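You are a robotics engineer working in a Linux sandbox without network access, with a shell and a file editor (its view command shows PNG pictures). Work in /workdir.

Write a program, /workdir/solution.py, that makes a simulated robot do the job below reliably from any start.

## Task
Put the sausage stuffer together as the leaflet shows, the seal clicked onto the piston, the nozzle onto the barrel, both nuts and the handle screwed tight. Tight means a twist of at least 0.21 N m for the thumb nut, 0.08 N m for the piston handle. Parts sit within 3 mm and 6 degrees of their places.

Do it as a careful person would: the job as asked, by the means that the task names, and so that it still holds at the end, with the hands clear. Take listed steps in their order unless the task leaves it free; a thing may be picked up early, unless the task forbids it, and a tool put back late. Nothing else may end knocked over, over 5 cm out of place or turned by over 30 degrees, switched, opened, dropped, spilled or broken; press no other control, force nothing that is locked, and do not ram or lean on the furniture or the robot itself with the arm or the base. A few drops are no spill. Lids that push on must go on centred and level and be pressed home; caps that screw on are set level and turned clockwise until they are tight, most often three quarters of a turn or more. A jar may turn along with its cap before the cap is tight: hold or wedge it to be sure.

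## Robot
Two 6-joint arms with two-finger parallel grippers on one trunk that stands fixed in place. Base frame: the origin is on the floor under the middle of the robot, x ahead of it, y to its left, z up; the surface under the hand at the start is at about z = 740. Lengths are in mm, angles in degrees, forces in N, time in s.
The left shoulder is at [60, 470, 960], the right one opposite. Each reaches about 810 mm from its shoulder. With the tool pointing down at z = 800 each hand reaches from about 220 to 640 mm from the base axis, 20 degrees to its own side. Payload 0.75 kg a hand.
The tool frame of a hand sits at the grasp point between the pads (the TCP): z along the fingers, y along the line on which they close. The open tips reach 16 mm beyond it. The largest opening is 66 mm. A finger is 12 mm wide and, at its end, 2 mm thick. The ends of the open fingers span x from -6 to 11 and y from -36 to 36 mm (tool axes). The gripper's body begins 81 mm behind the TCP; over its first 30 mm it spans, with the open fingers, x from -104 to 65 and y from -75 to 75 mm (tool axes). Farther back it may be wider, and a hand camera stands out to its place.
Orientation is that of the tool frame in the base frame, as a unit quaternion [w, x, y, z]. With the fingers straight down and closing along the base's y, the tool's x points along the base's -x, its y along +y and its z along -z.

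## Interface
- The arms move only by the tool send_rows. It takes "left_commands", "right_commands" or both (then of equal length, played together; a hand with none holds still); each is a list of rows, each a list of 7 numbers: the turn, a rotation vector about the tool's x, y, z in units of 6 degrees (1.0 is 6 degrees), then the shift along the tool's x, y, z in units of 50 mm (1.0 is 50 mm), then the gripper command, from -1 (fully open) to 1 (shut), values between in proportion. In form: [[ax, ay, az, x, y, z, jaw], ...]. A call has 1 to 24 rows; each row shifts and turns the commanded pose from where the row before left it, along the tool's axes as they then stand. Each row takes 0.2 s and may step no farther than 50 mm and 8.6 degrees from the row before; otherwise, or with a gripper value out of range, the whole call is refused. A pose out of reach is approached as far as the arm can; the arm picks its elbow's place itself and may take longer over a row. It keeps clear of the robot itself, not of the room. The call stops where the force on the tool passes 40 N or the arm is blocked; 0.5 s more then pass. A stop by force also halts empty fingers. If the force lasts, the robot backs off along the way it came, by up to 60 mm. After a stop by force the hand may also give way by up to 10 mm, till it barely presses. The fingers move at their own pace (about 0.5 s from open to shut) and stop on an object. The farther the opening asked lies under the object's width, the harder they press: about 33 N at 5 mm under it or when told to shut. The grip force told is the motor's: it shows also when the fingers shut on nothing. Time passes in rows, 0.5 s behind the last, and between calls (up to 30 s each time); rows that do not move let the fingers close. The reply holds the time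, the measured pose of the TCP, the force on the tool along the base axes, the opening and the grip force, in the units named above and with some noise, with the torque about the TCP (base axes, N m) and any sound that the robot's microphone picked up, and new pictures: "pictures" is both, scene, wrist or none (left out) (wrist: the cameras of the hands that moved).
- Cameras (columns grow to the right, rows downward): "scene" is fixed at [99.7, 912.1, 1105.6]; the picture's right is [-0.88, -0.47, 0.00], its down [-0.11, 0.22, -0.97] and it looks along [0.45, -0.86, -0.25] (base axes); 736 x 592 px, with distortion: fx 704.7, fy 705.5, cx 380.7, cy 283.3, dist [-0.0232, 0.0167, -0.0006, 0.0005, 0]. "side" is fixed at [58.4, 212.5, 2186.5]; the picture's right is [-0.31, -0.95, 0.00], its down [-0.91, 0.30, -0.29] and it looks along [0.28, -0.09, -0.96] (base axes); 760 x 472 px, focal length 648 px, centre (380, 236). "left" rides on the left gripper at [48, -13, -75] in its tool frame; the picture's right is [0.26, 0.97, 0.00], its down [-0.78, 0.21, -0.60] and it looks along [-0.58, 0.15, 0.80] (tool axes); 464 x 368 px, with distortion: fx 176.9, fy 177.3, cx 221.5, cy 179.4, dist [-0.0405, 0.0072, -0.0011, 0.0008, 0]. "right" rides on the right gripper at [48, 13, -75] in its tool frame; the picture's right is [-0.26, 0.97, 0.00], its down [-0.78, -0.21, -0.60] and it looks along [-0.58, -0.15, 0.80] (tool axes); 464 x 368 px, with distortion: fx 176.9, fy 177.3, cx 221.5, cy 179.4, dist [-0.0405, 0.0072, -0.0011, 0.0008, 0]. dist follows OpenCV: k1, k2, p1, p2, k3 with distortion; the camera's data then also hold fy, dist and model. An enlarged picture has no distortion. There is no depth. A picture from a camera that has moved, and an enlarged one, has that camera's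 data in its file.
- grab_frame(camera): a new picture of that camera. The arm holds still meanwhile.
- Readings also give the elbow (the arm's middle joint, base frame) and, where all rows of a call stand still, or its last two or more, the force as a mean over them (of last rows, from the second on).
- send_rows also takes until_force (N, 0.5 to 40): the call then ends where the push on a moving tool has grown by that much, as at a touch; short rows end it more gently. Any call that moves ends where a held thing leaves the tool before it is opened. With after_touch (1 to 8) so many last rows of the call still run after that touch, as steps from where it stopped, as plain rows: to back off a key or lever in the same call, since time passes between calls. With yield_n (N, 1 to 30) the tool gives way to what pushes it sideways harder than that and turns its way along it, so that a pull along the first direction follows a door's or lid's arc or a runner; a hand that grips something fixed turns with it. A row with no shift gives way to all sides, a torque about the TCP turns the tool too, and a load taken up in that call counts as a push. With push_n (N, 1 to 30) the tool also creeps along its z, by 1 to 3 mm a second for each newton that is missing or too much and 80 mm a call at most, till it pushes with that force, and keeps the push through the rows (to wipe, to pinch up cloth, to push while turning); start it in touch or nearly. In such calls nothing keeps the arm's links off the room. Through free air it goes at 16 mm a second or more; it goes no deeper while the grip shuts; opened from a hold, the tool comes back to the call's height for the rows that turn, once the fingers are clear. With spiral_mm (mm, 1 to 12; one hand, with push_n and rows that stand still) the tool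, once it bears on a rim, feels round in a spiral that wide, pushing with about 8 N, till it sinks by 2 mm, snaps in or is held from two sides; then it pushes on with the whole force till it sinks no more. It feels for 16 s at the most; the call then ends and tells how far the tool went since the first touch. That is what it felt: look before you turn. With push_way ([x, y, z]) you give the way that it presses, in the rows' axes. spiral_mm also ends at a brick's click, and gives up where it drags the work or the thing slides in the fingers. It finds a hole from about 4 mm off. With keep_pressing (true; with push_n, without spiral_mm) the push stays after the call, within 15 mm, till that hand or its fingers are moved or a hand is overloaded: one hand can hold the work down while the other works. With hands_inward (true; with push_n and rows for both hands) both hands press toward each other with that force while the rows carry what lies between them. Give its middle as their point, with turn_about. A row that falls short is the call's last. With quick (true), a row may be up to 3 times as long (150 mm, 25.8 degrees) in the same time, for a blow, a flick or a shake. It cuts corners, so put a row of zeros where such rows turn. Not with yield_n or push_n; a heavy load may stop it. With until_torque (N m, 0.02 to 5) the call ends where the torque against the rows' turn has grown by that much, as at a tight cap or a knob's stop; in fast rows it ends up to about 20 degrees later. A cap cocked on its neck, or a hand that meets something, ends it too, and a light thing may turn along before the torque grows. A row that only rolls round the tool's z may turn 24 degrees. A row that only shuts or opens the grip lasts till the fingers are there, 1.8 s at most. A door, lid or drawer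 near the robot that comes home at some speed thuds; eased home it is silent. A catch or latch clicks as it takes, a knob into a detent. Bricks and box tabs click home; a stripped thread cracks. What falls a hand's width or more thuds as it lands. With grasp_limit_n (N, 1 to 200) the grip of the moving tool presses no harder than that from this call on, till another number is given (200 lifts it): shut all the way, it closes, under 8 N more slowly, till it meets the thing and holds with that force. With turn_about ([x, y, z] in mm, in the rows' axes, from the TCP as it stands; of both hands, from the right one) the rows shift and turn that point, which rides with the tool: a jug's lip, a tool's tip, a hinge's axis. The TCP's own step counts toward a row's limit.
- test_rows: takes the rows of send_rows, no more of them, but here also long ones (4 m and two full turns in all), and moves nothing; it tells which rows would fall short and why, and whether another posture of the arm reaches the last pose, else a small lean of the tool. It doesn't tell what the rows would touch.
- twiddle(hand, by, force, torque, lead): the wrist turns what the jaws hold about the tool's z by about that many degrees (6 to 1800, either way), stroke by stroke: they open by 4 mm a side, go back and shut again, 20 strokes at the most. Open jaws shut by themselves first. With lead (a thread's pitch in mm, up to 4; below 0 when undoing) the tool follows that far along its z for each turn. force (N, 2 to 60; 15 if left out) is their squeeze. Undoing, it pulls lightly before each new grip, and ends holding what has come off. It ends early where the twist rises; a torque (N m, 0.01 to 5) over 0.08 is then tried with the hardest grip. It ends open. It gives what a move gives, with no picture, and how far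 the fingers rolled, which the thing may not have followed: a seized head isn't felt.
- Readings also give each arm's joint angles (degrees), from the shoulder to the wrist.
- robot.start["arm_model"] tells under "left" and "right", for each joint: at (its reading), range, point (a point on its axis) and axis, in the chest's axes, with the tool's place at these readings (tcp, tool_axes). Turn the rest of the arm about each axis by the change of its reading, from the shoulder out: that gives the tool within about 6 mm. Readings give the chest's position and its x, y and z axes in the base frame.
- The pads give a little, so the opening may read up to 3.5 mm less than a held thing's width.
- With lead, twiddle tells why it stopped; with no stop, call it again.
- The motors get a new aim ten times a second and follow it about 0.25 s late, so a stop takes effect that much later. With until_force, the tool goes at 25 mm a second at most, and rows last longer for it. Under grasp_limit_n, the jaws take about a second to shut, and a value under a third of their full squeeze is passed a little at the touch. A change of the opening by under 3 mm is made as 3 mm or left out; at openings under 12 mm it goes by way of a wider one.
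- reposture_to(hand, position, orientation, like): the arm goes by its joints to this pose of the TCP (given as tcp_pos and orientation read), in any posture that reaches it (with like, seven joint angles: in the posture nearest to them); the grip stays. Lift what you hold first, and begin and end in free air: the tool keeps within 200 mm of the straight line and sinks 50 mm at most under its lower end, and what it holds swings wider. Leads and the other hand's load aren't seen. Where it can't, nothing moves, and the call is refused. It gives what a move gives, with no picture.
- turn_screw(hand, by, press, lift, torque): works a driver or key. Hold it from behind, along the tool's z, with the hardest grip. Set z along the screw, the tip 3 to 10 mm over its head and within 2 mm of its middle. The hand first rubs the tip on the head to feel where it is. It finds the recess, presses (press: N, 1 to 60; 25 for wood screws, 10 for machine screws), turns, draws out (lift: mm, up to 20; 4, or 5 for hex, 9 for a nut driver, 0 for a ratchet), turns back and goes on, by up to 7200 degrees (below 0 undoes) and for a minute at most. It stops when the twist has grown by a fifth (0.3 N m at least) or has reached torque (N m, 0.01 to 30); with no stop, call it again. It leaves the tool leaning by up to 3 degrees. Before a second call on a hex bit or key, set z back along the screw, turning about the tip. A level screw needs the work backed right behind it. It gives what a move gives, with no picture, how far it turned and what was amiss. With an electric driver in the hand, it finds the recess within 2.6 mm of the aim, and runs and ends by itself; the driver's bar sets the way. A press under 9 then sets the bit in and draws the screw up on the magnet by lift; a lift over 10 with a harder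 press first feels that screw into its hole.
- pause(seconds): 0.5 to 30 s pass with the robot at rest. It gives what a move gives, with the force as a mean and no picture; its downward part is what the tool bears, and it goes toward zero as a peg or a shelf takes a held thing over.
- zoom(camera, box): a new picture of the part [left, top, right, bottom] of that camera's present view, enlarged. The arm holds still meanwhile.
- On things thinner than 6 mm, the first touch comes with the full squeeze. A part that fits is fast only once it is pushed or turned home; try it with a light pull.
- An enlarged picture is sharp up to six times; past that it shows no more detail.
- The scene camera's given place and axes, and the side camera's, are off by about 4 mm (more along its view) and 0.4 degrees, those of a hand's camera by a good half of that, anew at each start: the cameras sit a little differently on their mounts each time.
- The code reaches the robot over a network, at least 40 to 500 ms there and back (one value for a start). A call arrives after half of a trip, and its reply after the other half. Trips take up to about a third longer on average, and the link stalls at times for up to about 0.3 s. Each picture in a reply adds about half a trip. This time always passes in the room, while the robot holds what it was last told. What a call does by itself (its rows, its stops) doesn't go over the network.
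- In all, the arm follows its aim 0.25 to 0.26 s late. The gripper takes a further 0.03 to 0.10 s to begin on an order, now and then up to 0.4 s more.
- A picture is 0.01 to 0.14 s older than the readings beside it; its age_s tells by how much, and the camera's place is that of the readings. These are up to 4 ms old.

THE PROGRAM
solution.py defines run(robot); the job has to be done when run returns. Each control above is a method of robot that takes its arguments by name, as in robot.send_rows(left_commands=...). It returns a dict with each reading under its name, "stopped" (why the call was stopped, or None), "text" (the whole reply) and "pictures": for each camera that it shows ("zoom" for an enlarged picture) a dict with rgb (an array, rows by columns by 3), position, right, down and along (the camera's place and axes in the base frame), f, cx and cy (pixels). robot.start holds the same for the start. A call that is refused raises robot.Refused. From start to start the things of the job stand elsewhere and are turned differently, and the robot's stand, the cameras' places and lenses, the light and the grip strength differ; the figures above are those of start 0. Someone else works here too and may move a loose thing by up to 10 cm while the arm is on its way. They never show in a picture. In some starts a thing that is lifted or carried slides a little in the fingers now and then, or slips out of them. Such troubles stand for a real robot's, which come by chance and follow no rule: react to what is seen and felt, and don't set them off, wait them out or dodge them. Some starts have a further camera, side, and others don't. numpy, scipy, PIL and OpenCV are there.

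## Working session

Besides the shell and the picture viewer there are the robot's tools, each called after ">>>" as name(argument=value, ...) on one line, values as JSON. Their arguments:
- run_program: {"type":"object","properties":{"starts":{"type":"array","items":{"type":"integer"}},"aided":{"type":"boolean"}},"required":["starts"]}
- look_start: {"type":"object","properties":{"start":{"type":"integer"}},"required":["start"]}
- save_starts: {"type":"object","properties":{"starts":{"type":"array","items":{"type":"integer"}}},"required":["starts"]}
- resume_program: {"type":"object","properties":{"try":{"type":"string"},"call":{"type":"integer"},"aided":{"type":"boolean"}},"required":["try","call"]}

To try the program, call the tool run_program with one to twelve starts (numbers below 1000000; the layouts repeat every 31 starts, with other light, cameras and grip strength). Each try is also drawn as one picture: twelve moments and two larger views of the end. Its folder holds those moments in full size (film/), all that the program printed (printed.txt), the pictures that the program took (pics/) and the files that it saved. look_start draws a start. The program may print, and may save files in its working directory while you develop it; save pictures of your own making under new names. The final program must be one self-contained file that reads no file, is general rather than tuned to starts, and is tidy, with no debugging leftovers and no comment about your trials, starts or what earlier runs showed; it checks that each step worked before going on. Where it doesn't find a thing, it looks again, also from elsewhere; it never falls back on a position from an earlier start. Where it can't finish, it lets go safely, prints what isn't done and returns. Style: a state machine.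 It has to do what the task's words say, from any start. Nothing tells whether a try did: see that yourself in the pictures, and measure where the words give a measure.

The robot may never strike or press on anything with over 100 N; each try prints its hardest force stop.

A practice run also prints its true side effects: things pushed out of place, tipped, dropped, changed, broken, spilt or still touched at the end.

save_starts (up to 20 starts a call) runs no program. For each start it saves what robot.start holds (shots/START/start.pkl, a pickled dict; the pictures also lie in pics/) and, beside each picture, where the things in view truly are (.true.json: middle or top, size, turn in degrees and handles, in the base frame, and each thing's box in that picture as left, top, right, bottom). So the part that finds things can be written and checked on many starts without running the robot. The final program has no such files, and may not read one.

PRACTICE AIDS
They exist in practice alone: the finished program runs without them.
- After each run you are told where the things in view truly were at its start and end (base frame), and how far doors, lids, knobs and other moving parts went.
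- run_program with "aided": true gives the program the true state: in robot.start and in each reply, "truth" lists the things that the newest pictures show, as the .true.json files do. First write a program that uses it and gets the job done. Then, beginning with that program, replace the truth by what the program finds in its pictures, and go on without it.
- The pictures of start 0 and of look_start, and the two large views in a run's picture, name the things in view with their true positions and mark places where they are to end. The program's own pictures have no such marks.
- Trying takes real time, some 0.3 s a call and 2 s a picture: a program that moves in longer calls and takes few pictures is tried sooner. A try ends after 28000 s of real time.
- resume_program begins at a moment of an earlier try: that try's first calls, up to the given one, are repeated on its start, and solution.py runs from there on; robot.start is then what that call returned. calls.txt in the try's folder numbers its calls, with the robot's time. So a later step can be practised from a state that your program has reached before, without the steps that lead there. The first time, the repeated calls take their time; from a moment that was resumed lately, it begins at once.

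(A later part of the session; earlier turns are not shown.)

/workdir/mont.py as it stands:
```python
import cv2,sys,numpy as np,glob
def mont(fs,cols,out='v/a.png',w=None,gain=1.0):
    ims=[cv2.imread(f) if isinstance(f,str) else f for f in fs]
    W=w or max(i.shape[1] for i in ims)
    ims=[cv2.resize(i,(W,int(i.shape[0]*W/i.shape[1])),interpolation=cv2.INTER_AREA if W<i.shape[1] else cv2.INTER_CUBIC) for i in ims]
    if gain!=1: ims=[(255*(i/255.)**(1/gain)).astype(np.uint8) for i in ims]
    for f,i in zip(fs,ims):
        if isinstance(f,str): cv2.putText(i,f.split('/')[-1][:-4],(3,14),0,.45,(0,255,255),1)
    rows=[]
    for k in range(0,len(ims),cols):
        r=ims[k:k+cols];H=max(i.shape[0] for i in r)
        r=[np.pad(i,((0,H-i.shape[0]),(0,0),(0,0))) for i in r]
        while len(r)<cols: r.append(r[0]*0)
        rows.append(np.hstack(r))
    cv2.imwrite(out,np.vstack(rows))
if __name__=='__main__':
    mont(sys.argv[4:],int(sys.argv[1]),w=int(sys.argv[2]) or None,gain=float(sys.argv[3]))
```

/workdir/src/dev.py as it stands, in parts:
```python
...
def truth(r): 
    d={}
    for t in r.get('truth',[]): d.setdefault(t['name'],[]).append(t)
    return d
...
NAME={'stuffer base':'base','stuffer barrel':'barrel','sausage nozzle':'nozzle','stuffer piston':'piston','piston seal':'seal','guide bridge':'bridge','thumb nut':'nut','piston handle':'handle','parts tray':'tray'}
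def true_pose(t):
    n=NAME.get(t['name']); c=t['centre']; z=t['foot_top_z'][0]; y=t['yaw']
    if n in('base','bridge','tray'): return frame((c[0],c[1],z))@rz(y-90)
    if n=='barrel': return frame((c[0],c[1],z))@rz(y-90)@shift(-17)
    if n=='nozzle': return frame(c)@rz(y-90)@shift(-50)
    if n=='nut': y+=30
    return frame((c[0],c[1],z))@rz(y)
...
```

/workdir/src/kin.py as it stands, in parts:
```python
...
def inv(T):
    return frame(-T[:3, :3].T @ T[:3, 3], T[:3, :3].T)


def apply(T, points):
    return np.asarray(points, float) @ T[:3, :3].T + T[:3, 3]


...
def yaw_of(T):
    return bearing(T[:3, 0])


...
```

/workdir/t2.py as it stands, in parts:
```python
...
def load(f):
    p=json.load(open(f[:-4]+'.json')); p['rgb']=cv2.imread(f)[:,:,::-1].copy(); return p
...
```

View /workdir/v/a.png

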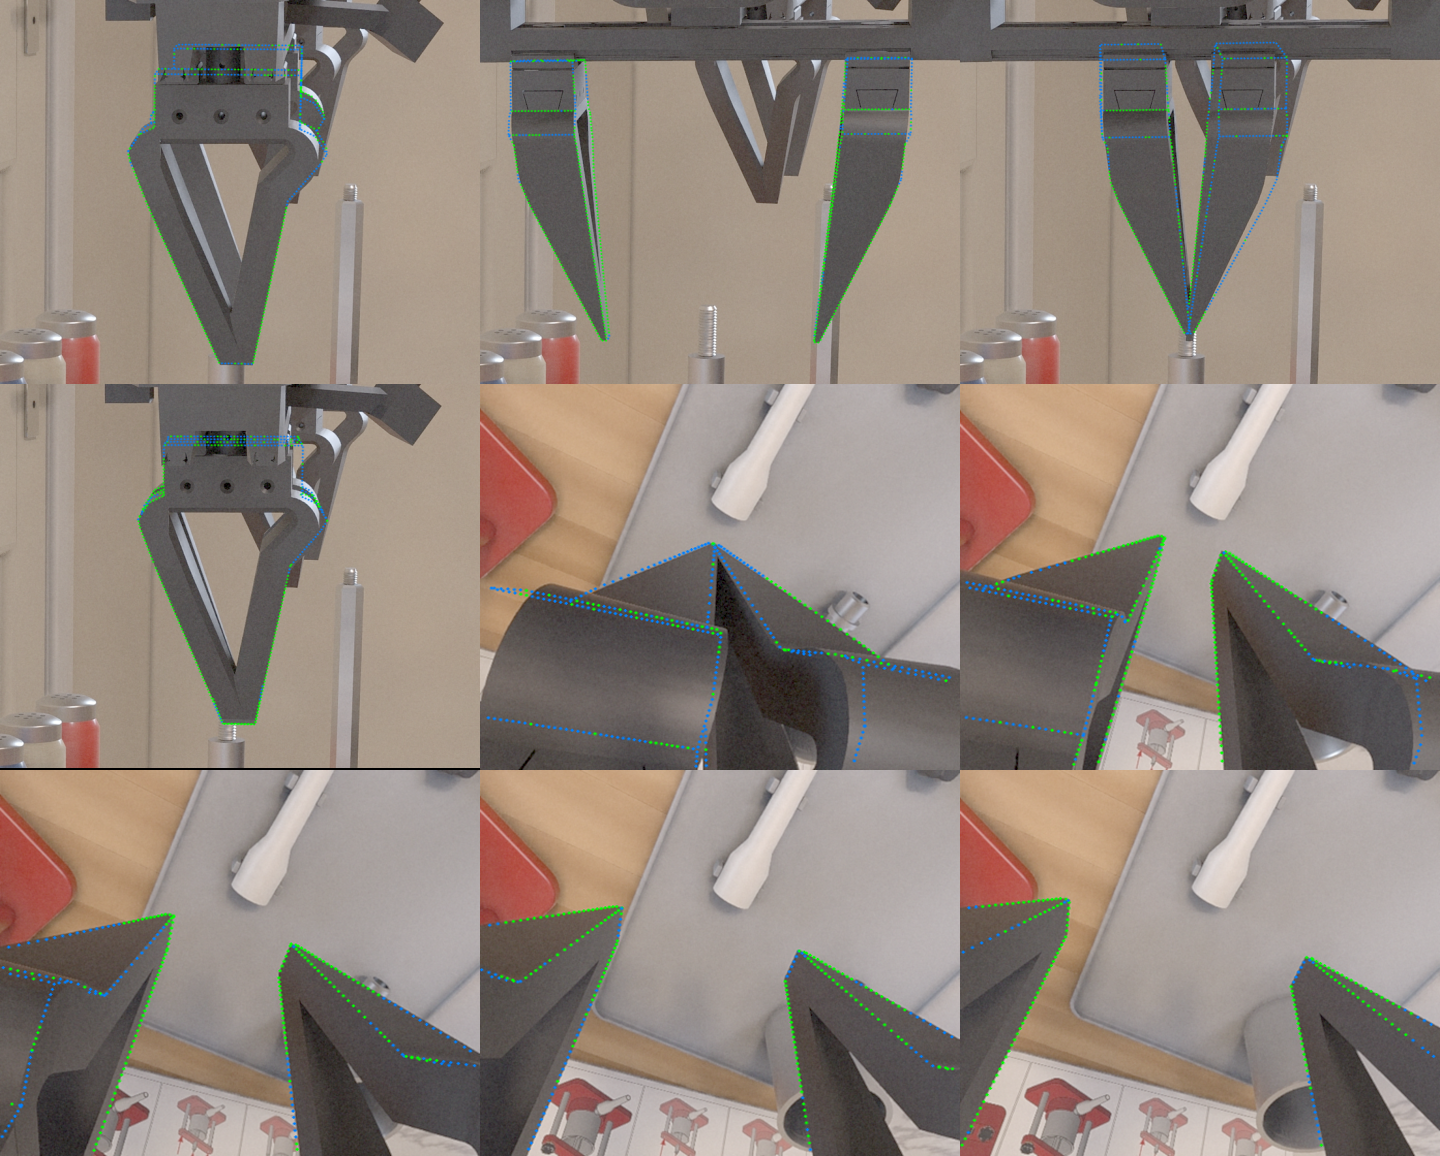

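```bash
cd /workdir; python3 - <<'E'
import sys; sys.path.insert(0,'src')
from dev import *
from mont import mont
ims=[]
for s in (17,24,25):
    st,geo,cal,logs=pickle.load(open(f'runs/009_start{s}/data.pkl','rb'))
    ims+=[p['rgb'][:,:,::-1].copy() for cam,t,p in geo if t['name']=='sausage nozzle']
    if s==24:
        tr=truth(st); N=true_pose(tr['sausage nozzle'][0]); Bq=true_pose(tr['stuffer barrel'][0])
        for t in tr['parts tray']:
            T=true_pose(t); print(t['centre'],t['size'],apply(inv(T),N[:3,3]),apply(inv(T),Bq[:3,3]))
ims.append(cv2.imread('runs/004_start0/pics/002_zoom.png'))
mont(ims[:6],3,w=520,gain=1.4)
E
```

```text
[368.0, 359.0, 752.0] [280.0, 320.0, 25.0] [ 8.45 74.09 24.  ] [-79.94 -60.23   4.  ]
[340.0, -338.0, 745.0] [280.0, 320.0, 10.0] [ -38.71 -622.28   24.  ] [-136.25 -750.11    4.  ]
```

```bash
cd /workdir; python3 - <<'E'
import sys; sys.path.insert(0,'src')
from dev import *
import glob
LAY={}
for s in range(31):
    T={}
    for f in glob.glob(f'shots/{s}/pics/*.true.json'):
        for t in json.load(open(f))['things']: T.setdefault(t['name'],{})[tuple(t['centre'])]=t
    T={k:list(v.values()) for k,v in T.items()}; LAY[s]=T
    trs=sorted([t for t in T['parts tray'] if max(t['size'])==320],key=lambda t:-t['centre'][1])
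    L,R=[true_pose(t) for t in trs]; N=true_pose(T['sausage nozzle'][0]); B=true_pose(T['stuffer base'][0])
    loose=[(NAME[k],t['centre'][:2]) for k in T if k in NAME for t in T[k] if t['foot_top_z'][0]<742 and NAME[k] not in('base','tray')]
    print(s,'L',L[:2,3],round(yaw_of(L)),'R',R[:2,3],round(yaw_of(R)),'B',B[:2,3],'noz',apply(inv(L),N[:3,3]).round(),loose,[t['centre'][0] for k in T if 'shaker' in k for t in T[k]][:1])
pickle.dump(LAY,open('layouts.pkl','wb'))
E
```

```text
0 L [471. 343.] 176 R [ 424. -331.] -177 B [444.  -3.] noz [ 8. 75. 24.] [('handle', [302.0, -153.0])] [695.0]
1 L [426. 310.] 178 R [ 442. -340.] -168 B [452.  14.] noz [ 8. 75. 24.] [] []
2 L [338. 308.] 179 R [ 319. -389.] -180 B [434. -30.] noz [ 9. 75. 24.] [('handle', [299.0, -187.0])] [595.0]
3 L [471. 140.] 176 R [ 427. -522.] 176 B [ 501. -191.] noz [ 9. 74. 24.] [('nut', [348.0, -338.0])] []
4 L [434. 333.] 172 R [ 441. -322.] 179 B [515.  10.] noz [ 8. 75. 24.] [('handle', [293.0, -130.0])] [695.0]
5 L [438. 329.] -178 R [ 449. -313.] 175 B [507.  -9.] noz [ 8. 75. 24.] [] []
6 L [328. 185.] 174 R [ 338. -438.] 173 B [414. -97.] noz [ 8. 74. 24.] [] [595.0]
7 L [448. 316.] 178 R [ 427. -315.] -180 B [440.  -4.] noz [ 7. 75. 24.] [] []
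8 L [470. 298.] -179 R [ 449. -397.] 166 B [524. -51.] noz [ 8. 75. 24.] [] [695.0]
9 L [403. 369.] 175 R [ 391. -268.] -179 B [447.  64.] noz [ 9. 74. 24.] [] [645.0]
10 L [426. 399.] 179 R [ 373. -301.] 176 B [379.  87.] noz [ 8. 75. 24.] [] [645.0]
11 L [393. 403.] -177 R [ 386. -306.] -177 B [391.  51.] noz [ 8. 74. 24.] [] [645.0]
12 L [389. 398.] 171 R [ 399. -274.] -180 B [420.  57.] noz [ 8. 76. 24.] [] [645.0]
13 L [456. 224.] -171 R [ 445. -412.] -180 B [459. -98.] noz [ 8. 75. 24.] [('handle', [309.0, -251.0])] [695.0]
14 L [409. 289.] 179 R [ 385. -367.] -171 B [437. -32.] noz [ 8. 75. 24.] [] [645.0]
15 L [454. 312.] -179 R [ 423. -350.] -176 B [519.  16.] noz [ 8. 75. 24.] [] []
16 L [505. 363.] 178 R [ 474. -287.] 178 B [518.  74.] noz [ 8. 74. 24.] [('nut', [366.0, -75.0])] []
17 L [372. 334.] 178 R [ 338. -316.] -174 B [425.  28.] noz [ 8. 75. 24.] [] [595.0]
18 L [440. 422.] 173 R [ 449. -225.] -177 B [486. 154.] noz [ 7. 76. 24.] [('nut', [412.0, -45.0])] [695.0]
19 L [423. 409.] -179 R [ 439. -227.] -171 B [456. 110.] noz [ 7. 74. 24.] [('handle', [370.0, -26.0])] [695.0]
20 L [394. 411.] 166 R [ 412. -276.] -179 B [514.  10.] noz [ 8. 74. 24.] [('nut', [343.0, -103.0])] []
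21 L [355. 220.] 177 R [ 371. -430.] -180 B [ 399. -129.] noz [ 8. 75. 24.] [] [595.0]
22 L [336. 416.] 171 R [ 343. -254.] -179 B [409. 128.] noz [ 8. 75. 24.] [('handle', [436.0, -51.0])] [595.0]
23 L [442. 331.] 168 R [ 436. -288.] -178 B [438.  17.] noz [ 9. 75. 24.] [] [695.0]
24 L [368. 359.] 178 R [ 340. -338.] -178 B [362.  10.] noz [ 8. 74. 24.] [('nut', [410.0, -148.0])] [595.0]
25 L [356. 208.] -177 R [ 345. -412.] -180 B [364. -71.] noz [ 8. 75. 24.] [('nut', [301.0, -261.0])] [595.0]
26 L [393. 235.] -176 R [ 386. -441.] 176 B [ 460. -103.] noz [ 8. 75. 24.] [('nut', [301.0, -229.0])] [645.0]
27 L [347. 166.] 178 R [ 332. -447.] -175 B [ 396. -147.] noz [ 7. 75. 24.] [] [595.0]
28 L [444. 453.] 176 R [ 466. -228.] -176 B [430.  83.] noz [ 8. 75. 24.] [] [695.0]
29 L [495. 112.] -180 R [ 498. -493.] -172 B [ 510. -179.] noz [ 8. 75. 24.] [('nut', [384.0, 264.0]), ('handle', [324.0, -344.0])] []
30 L [408. 507.] -172 R [ 395. -201.] 174 B [441. 105.] noz [ 8. 75. 24.] [] [645.0]
```

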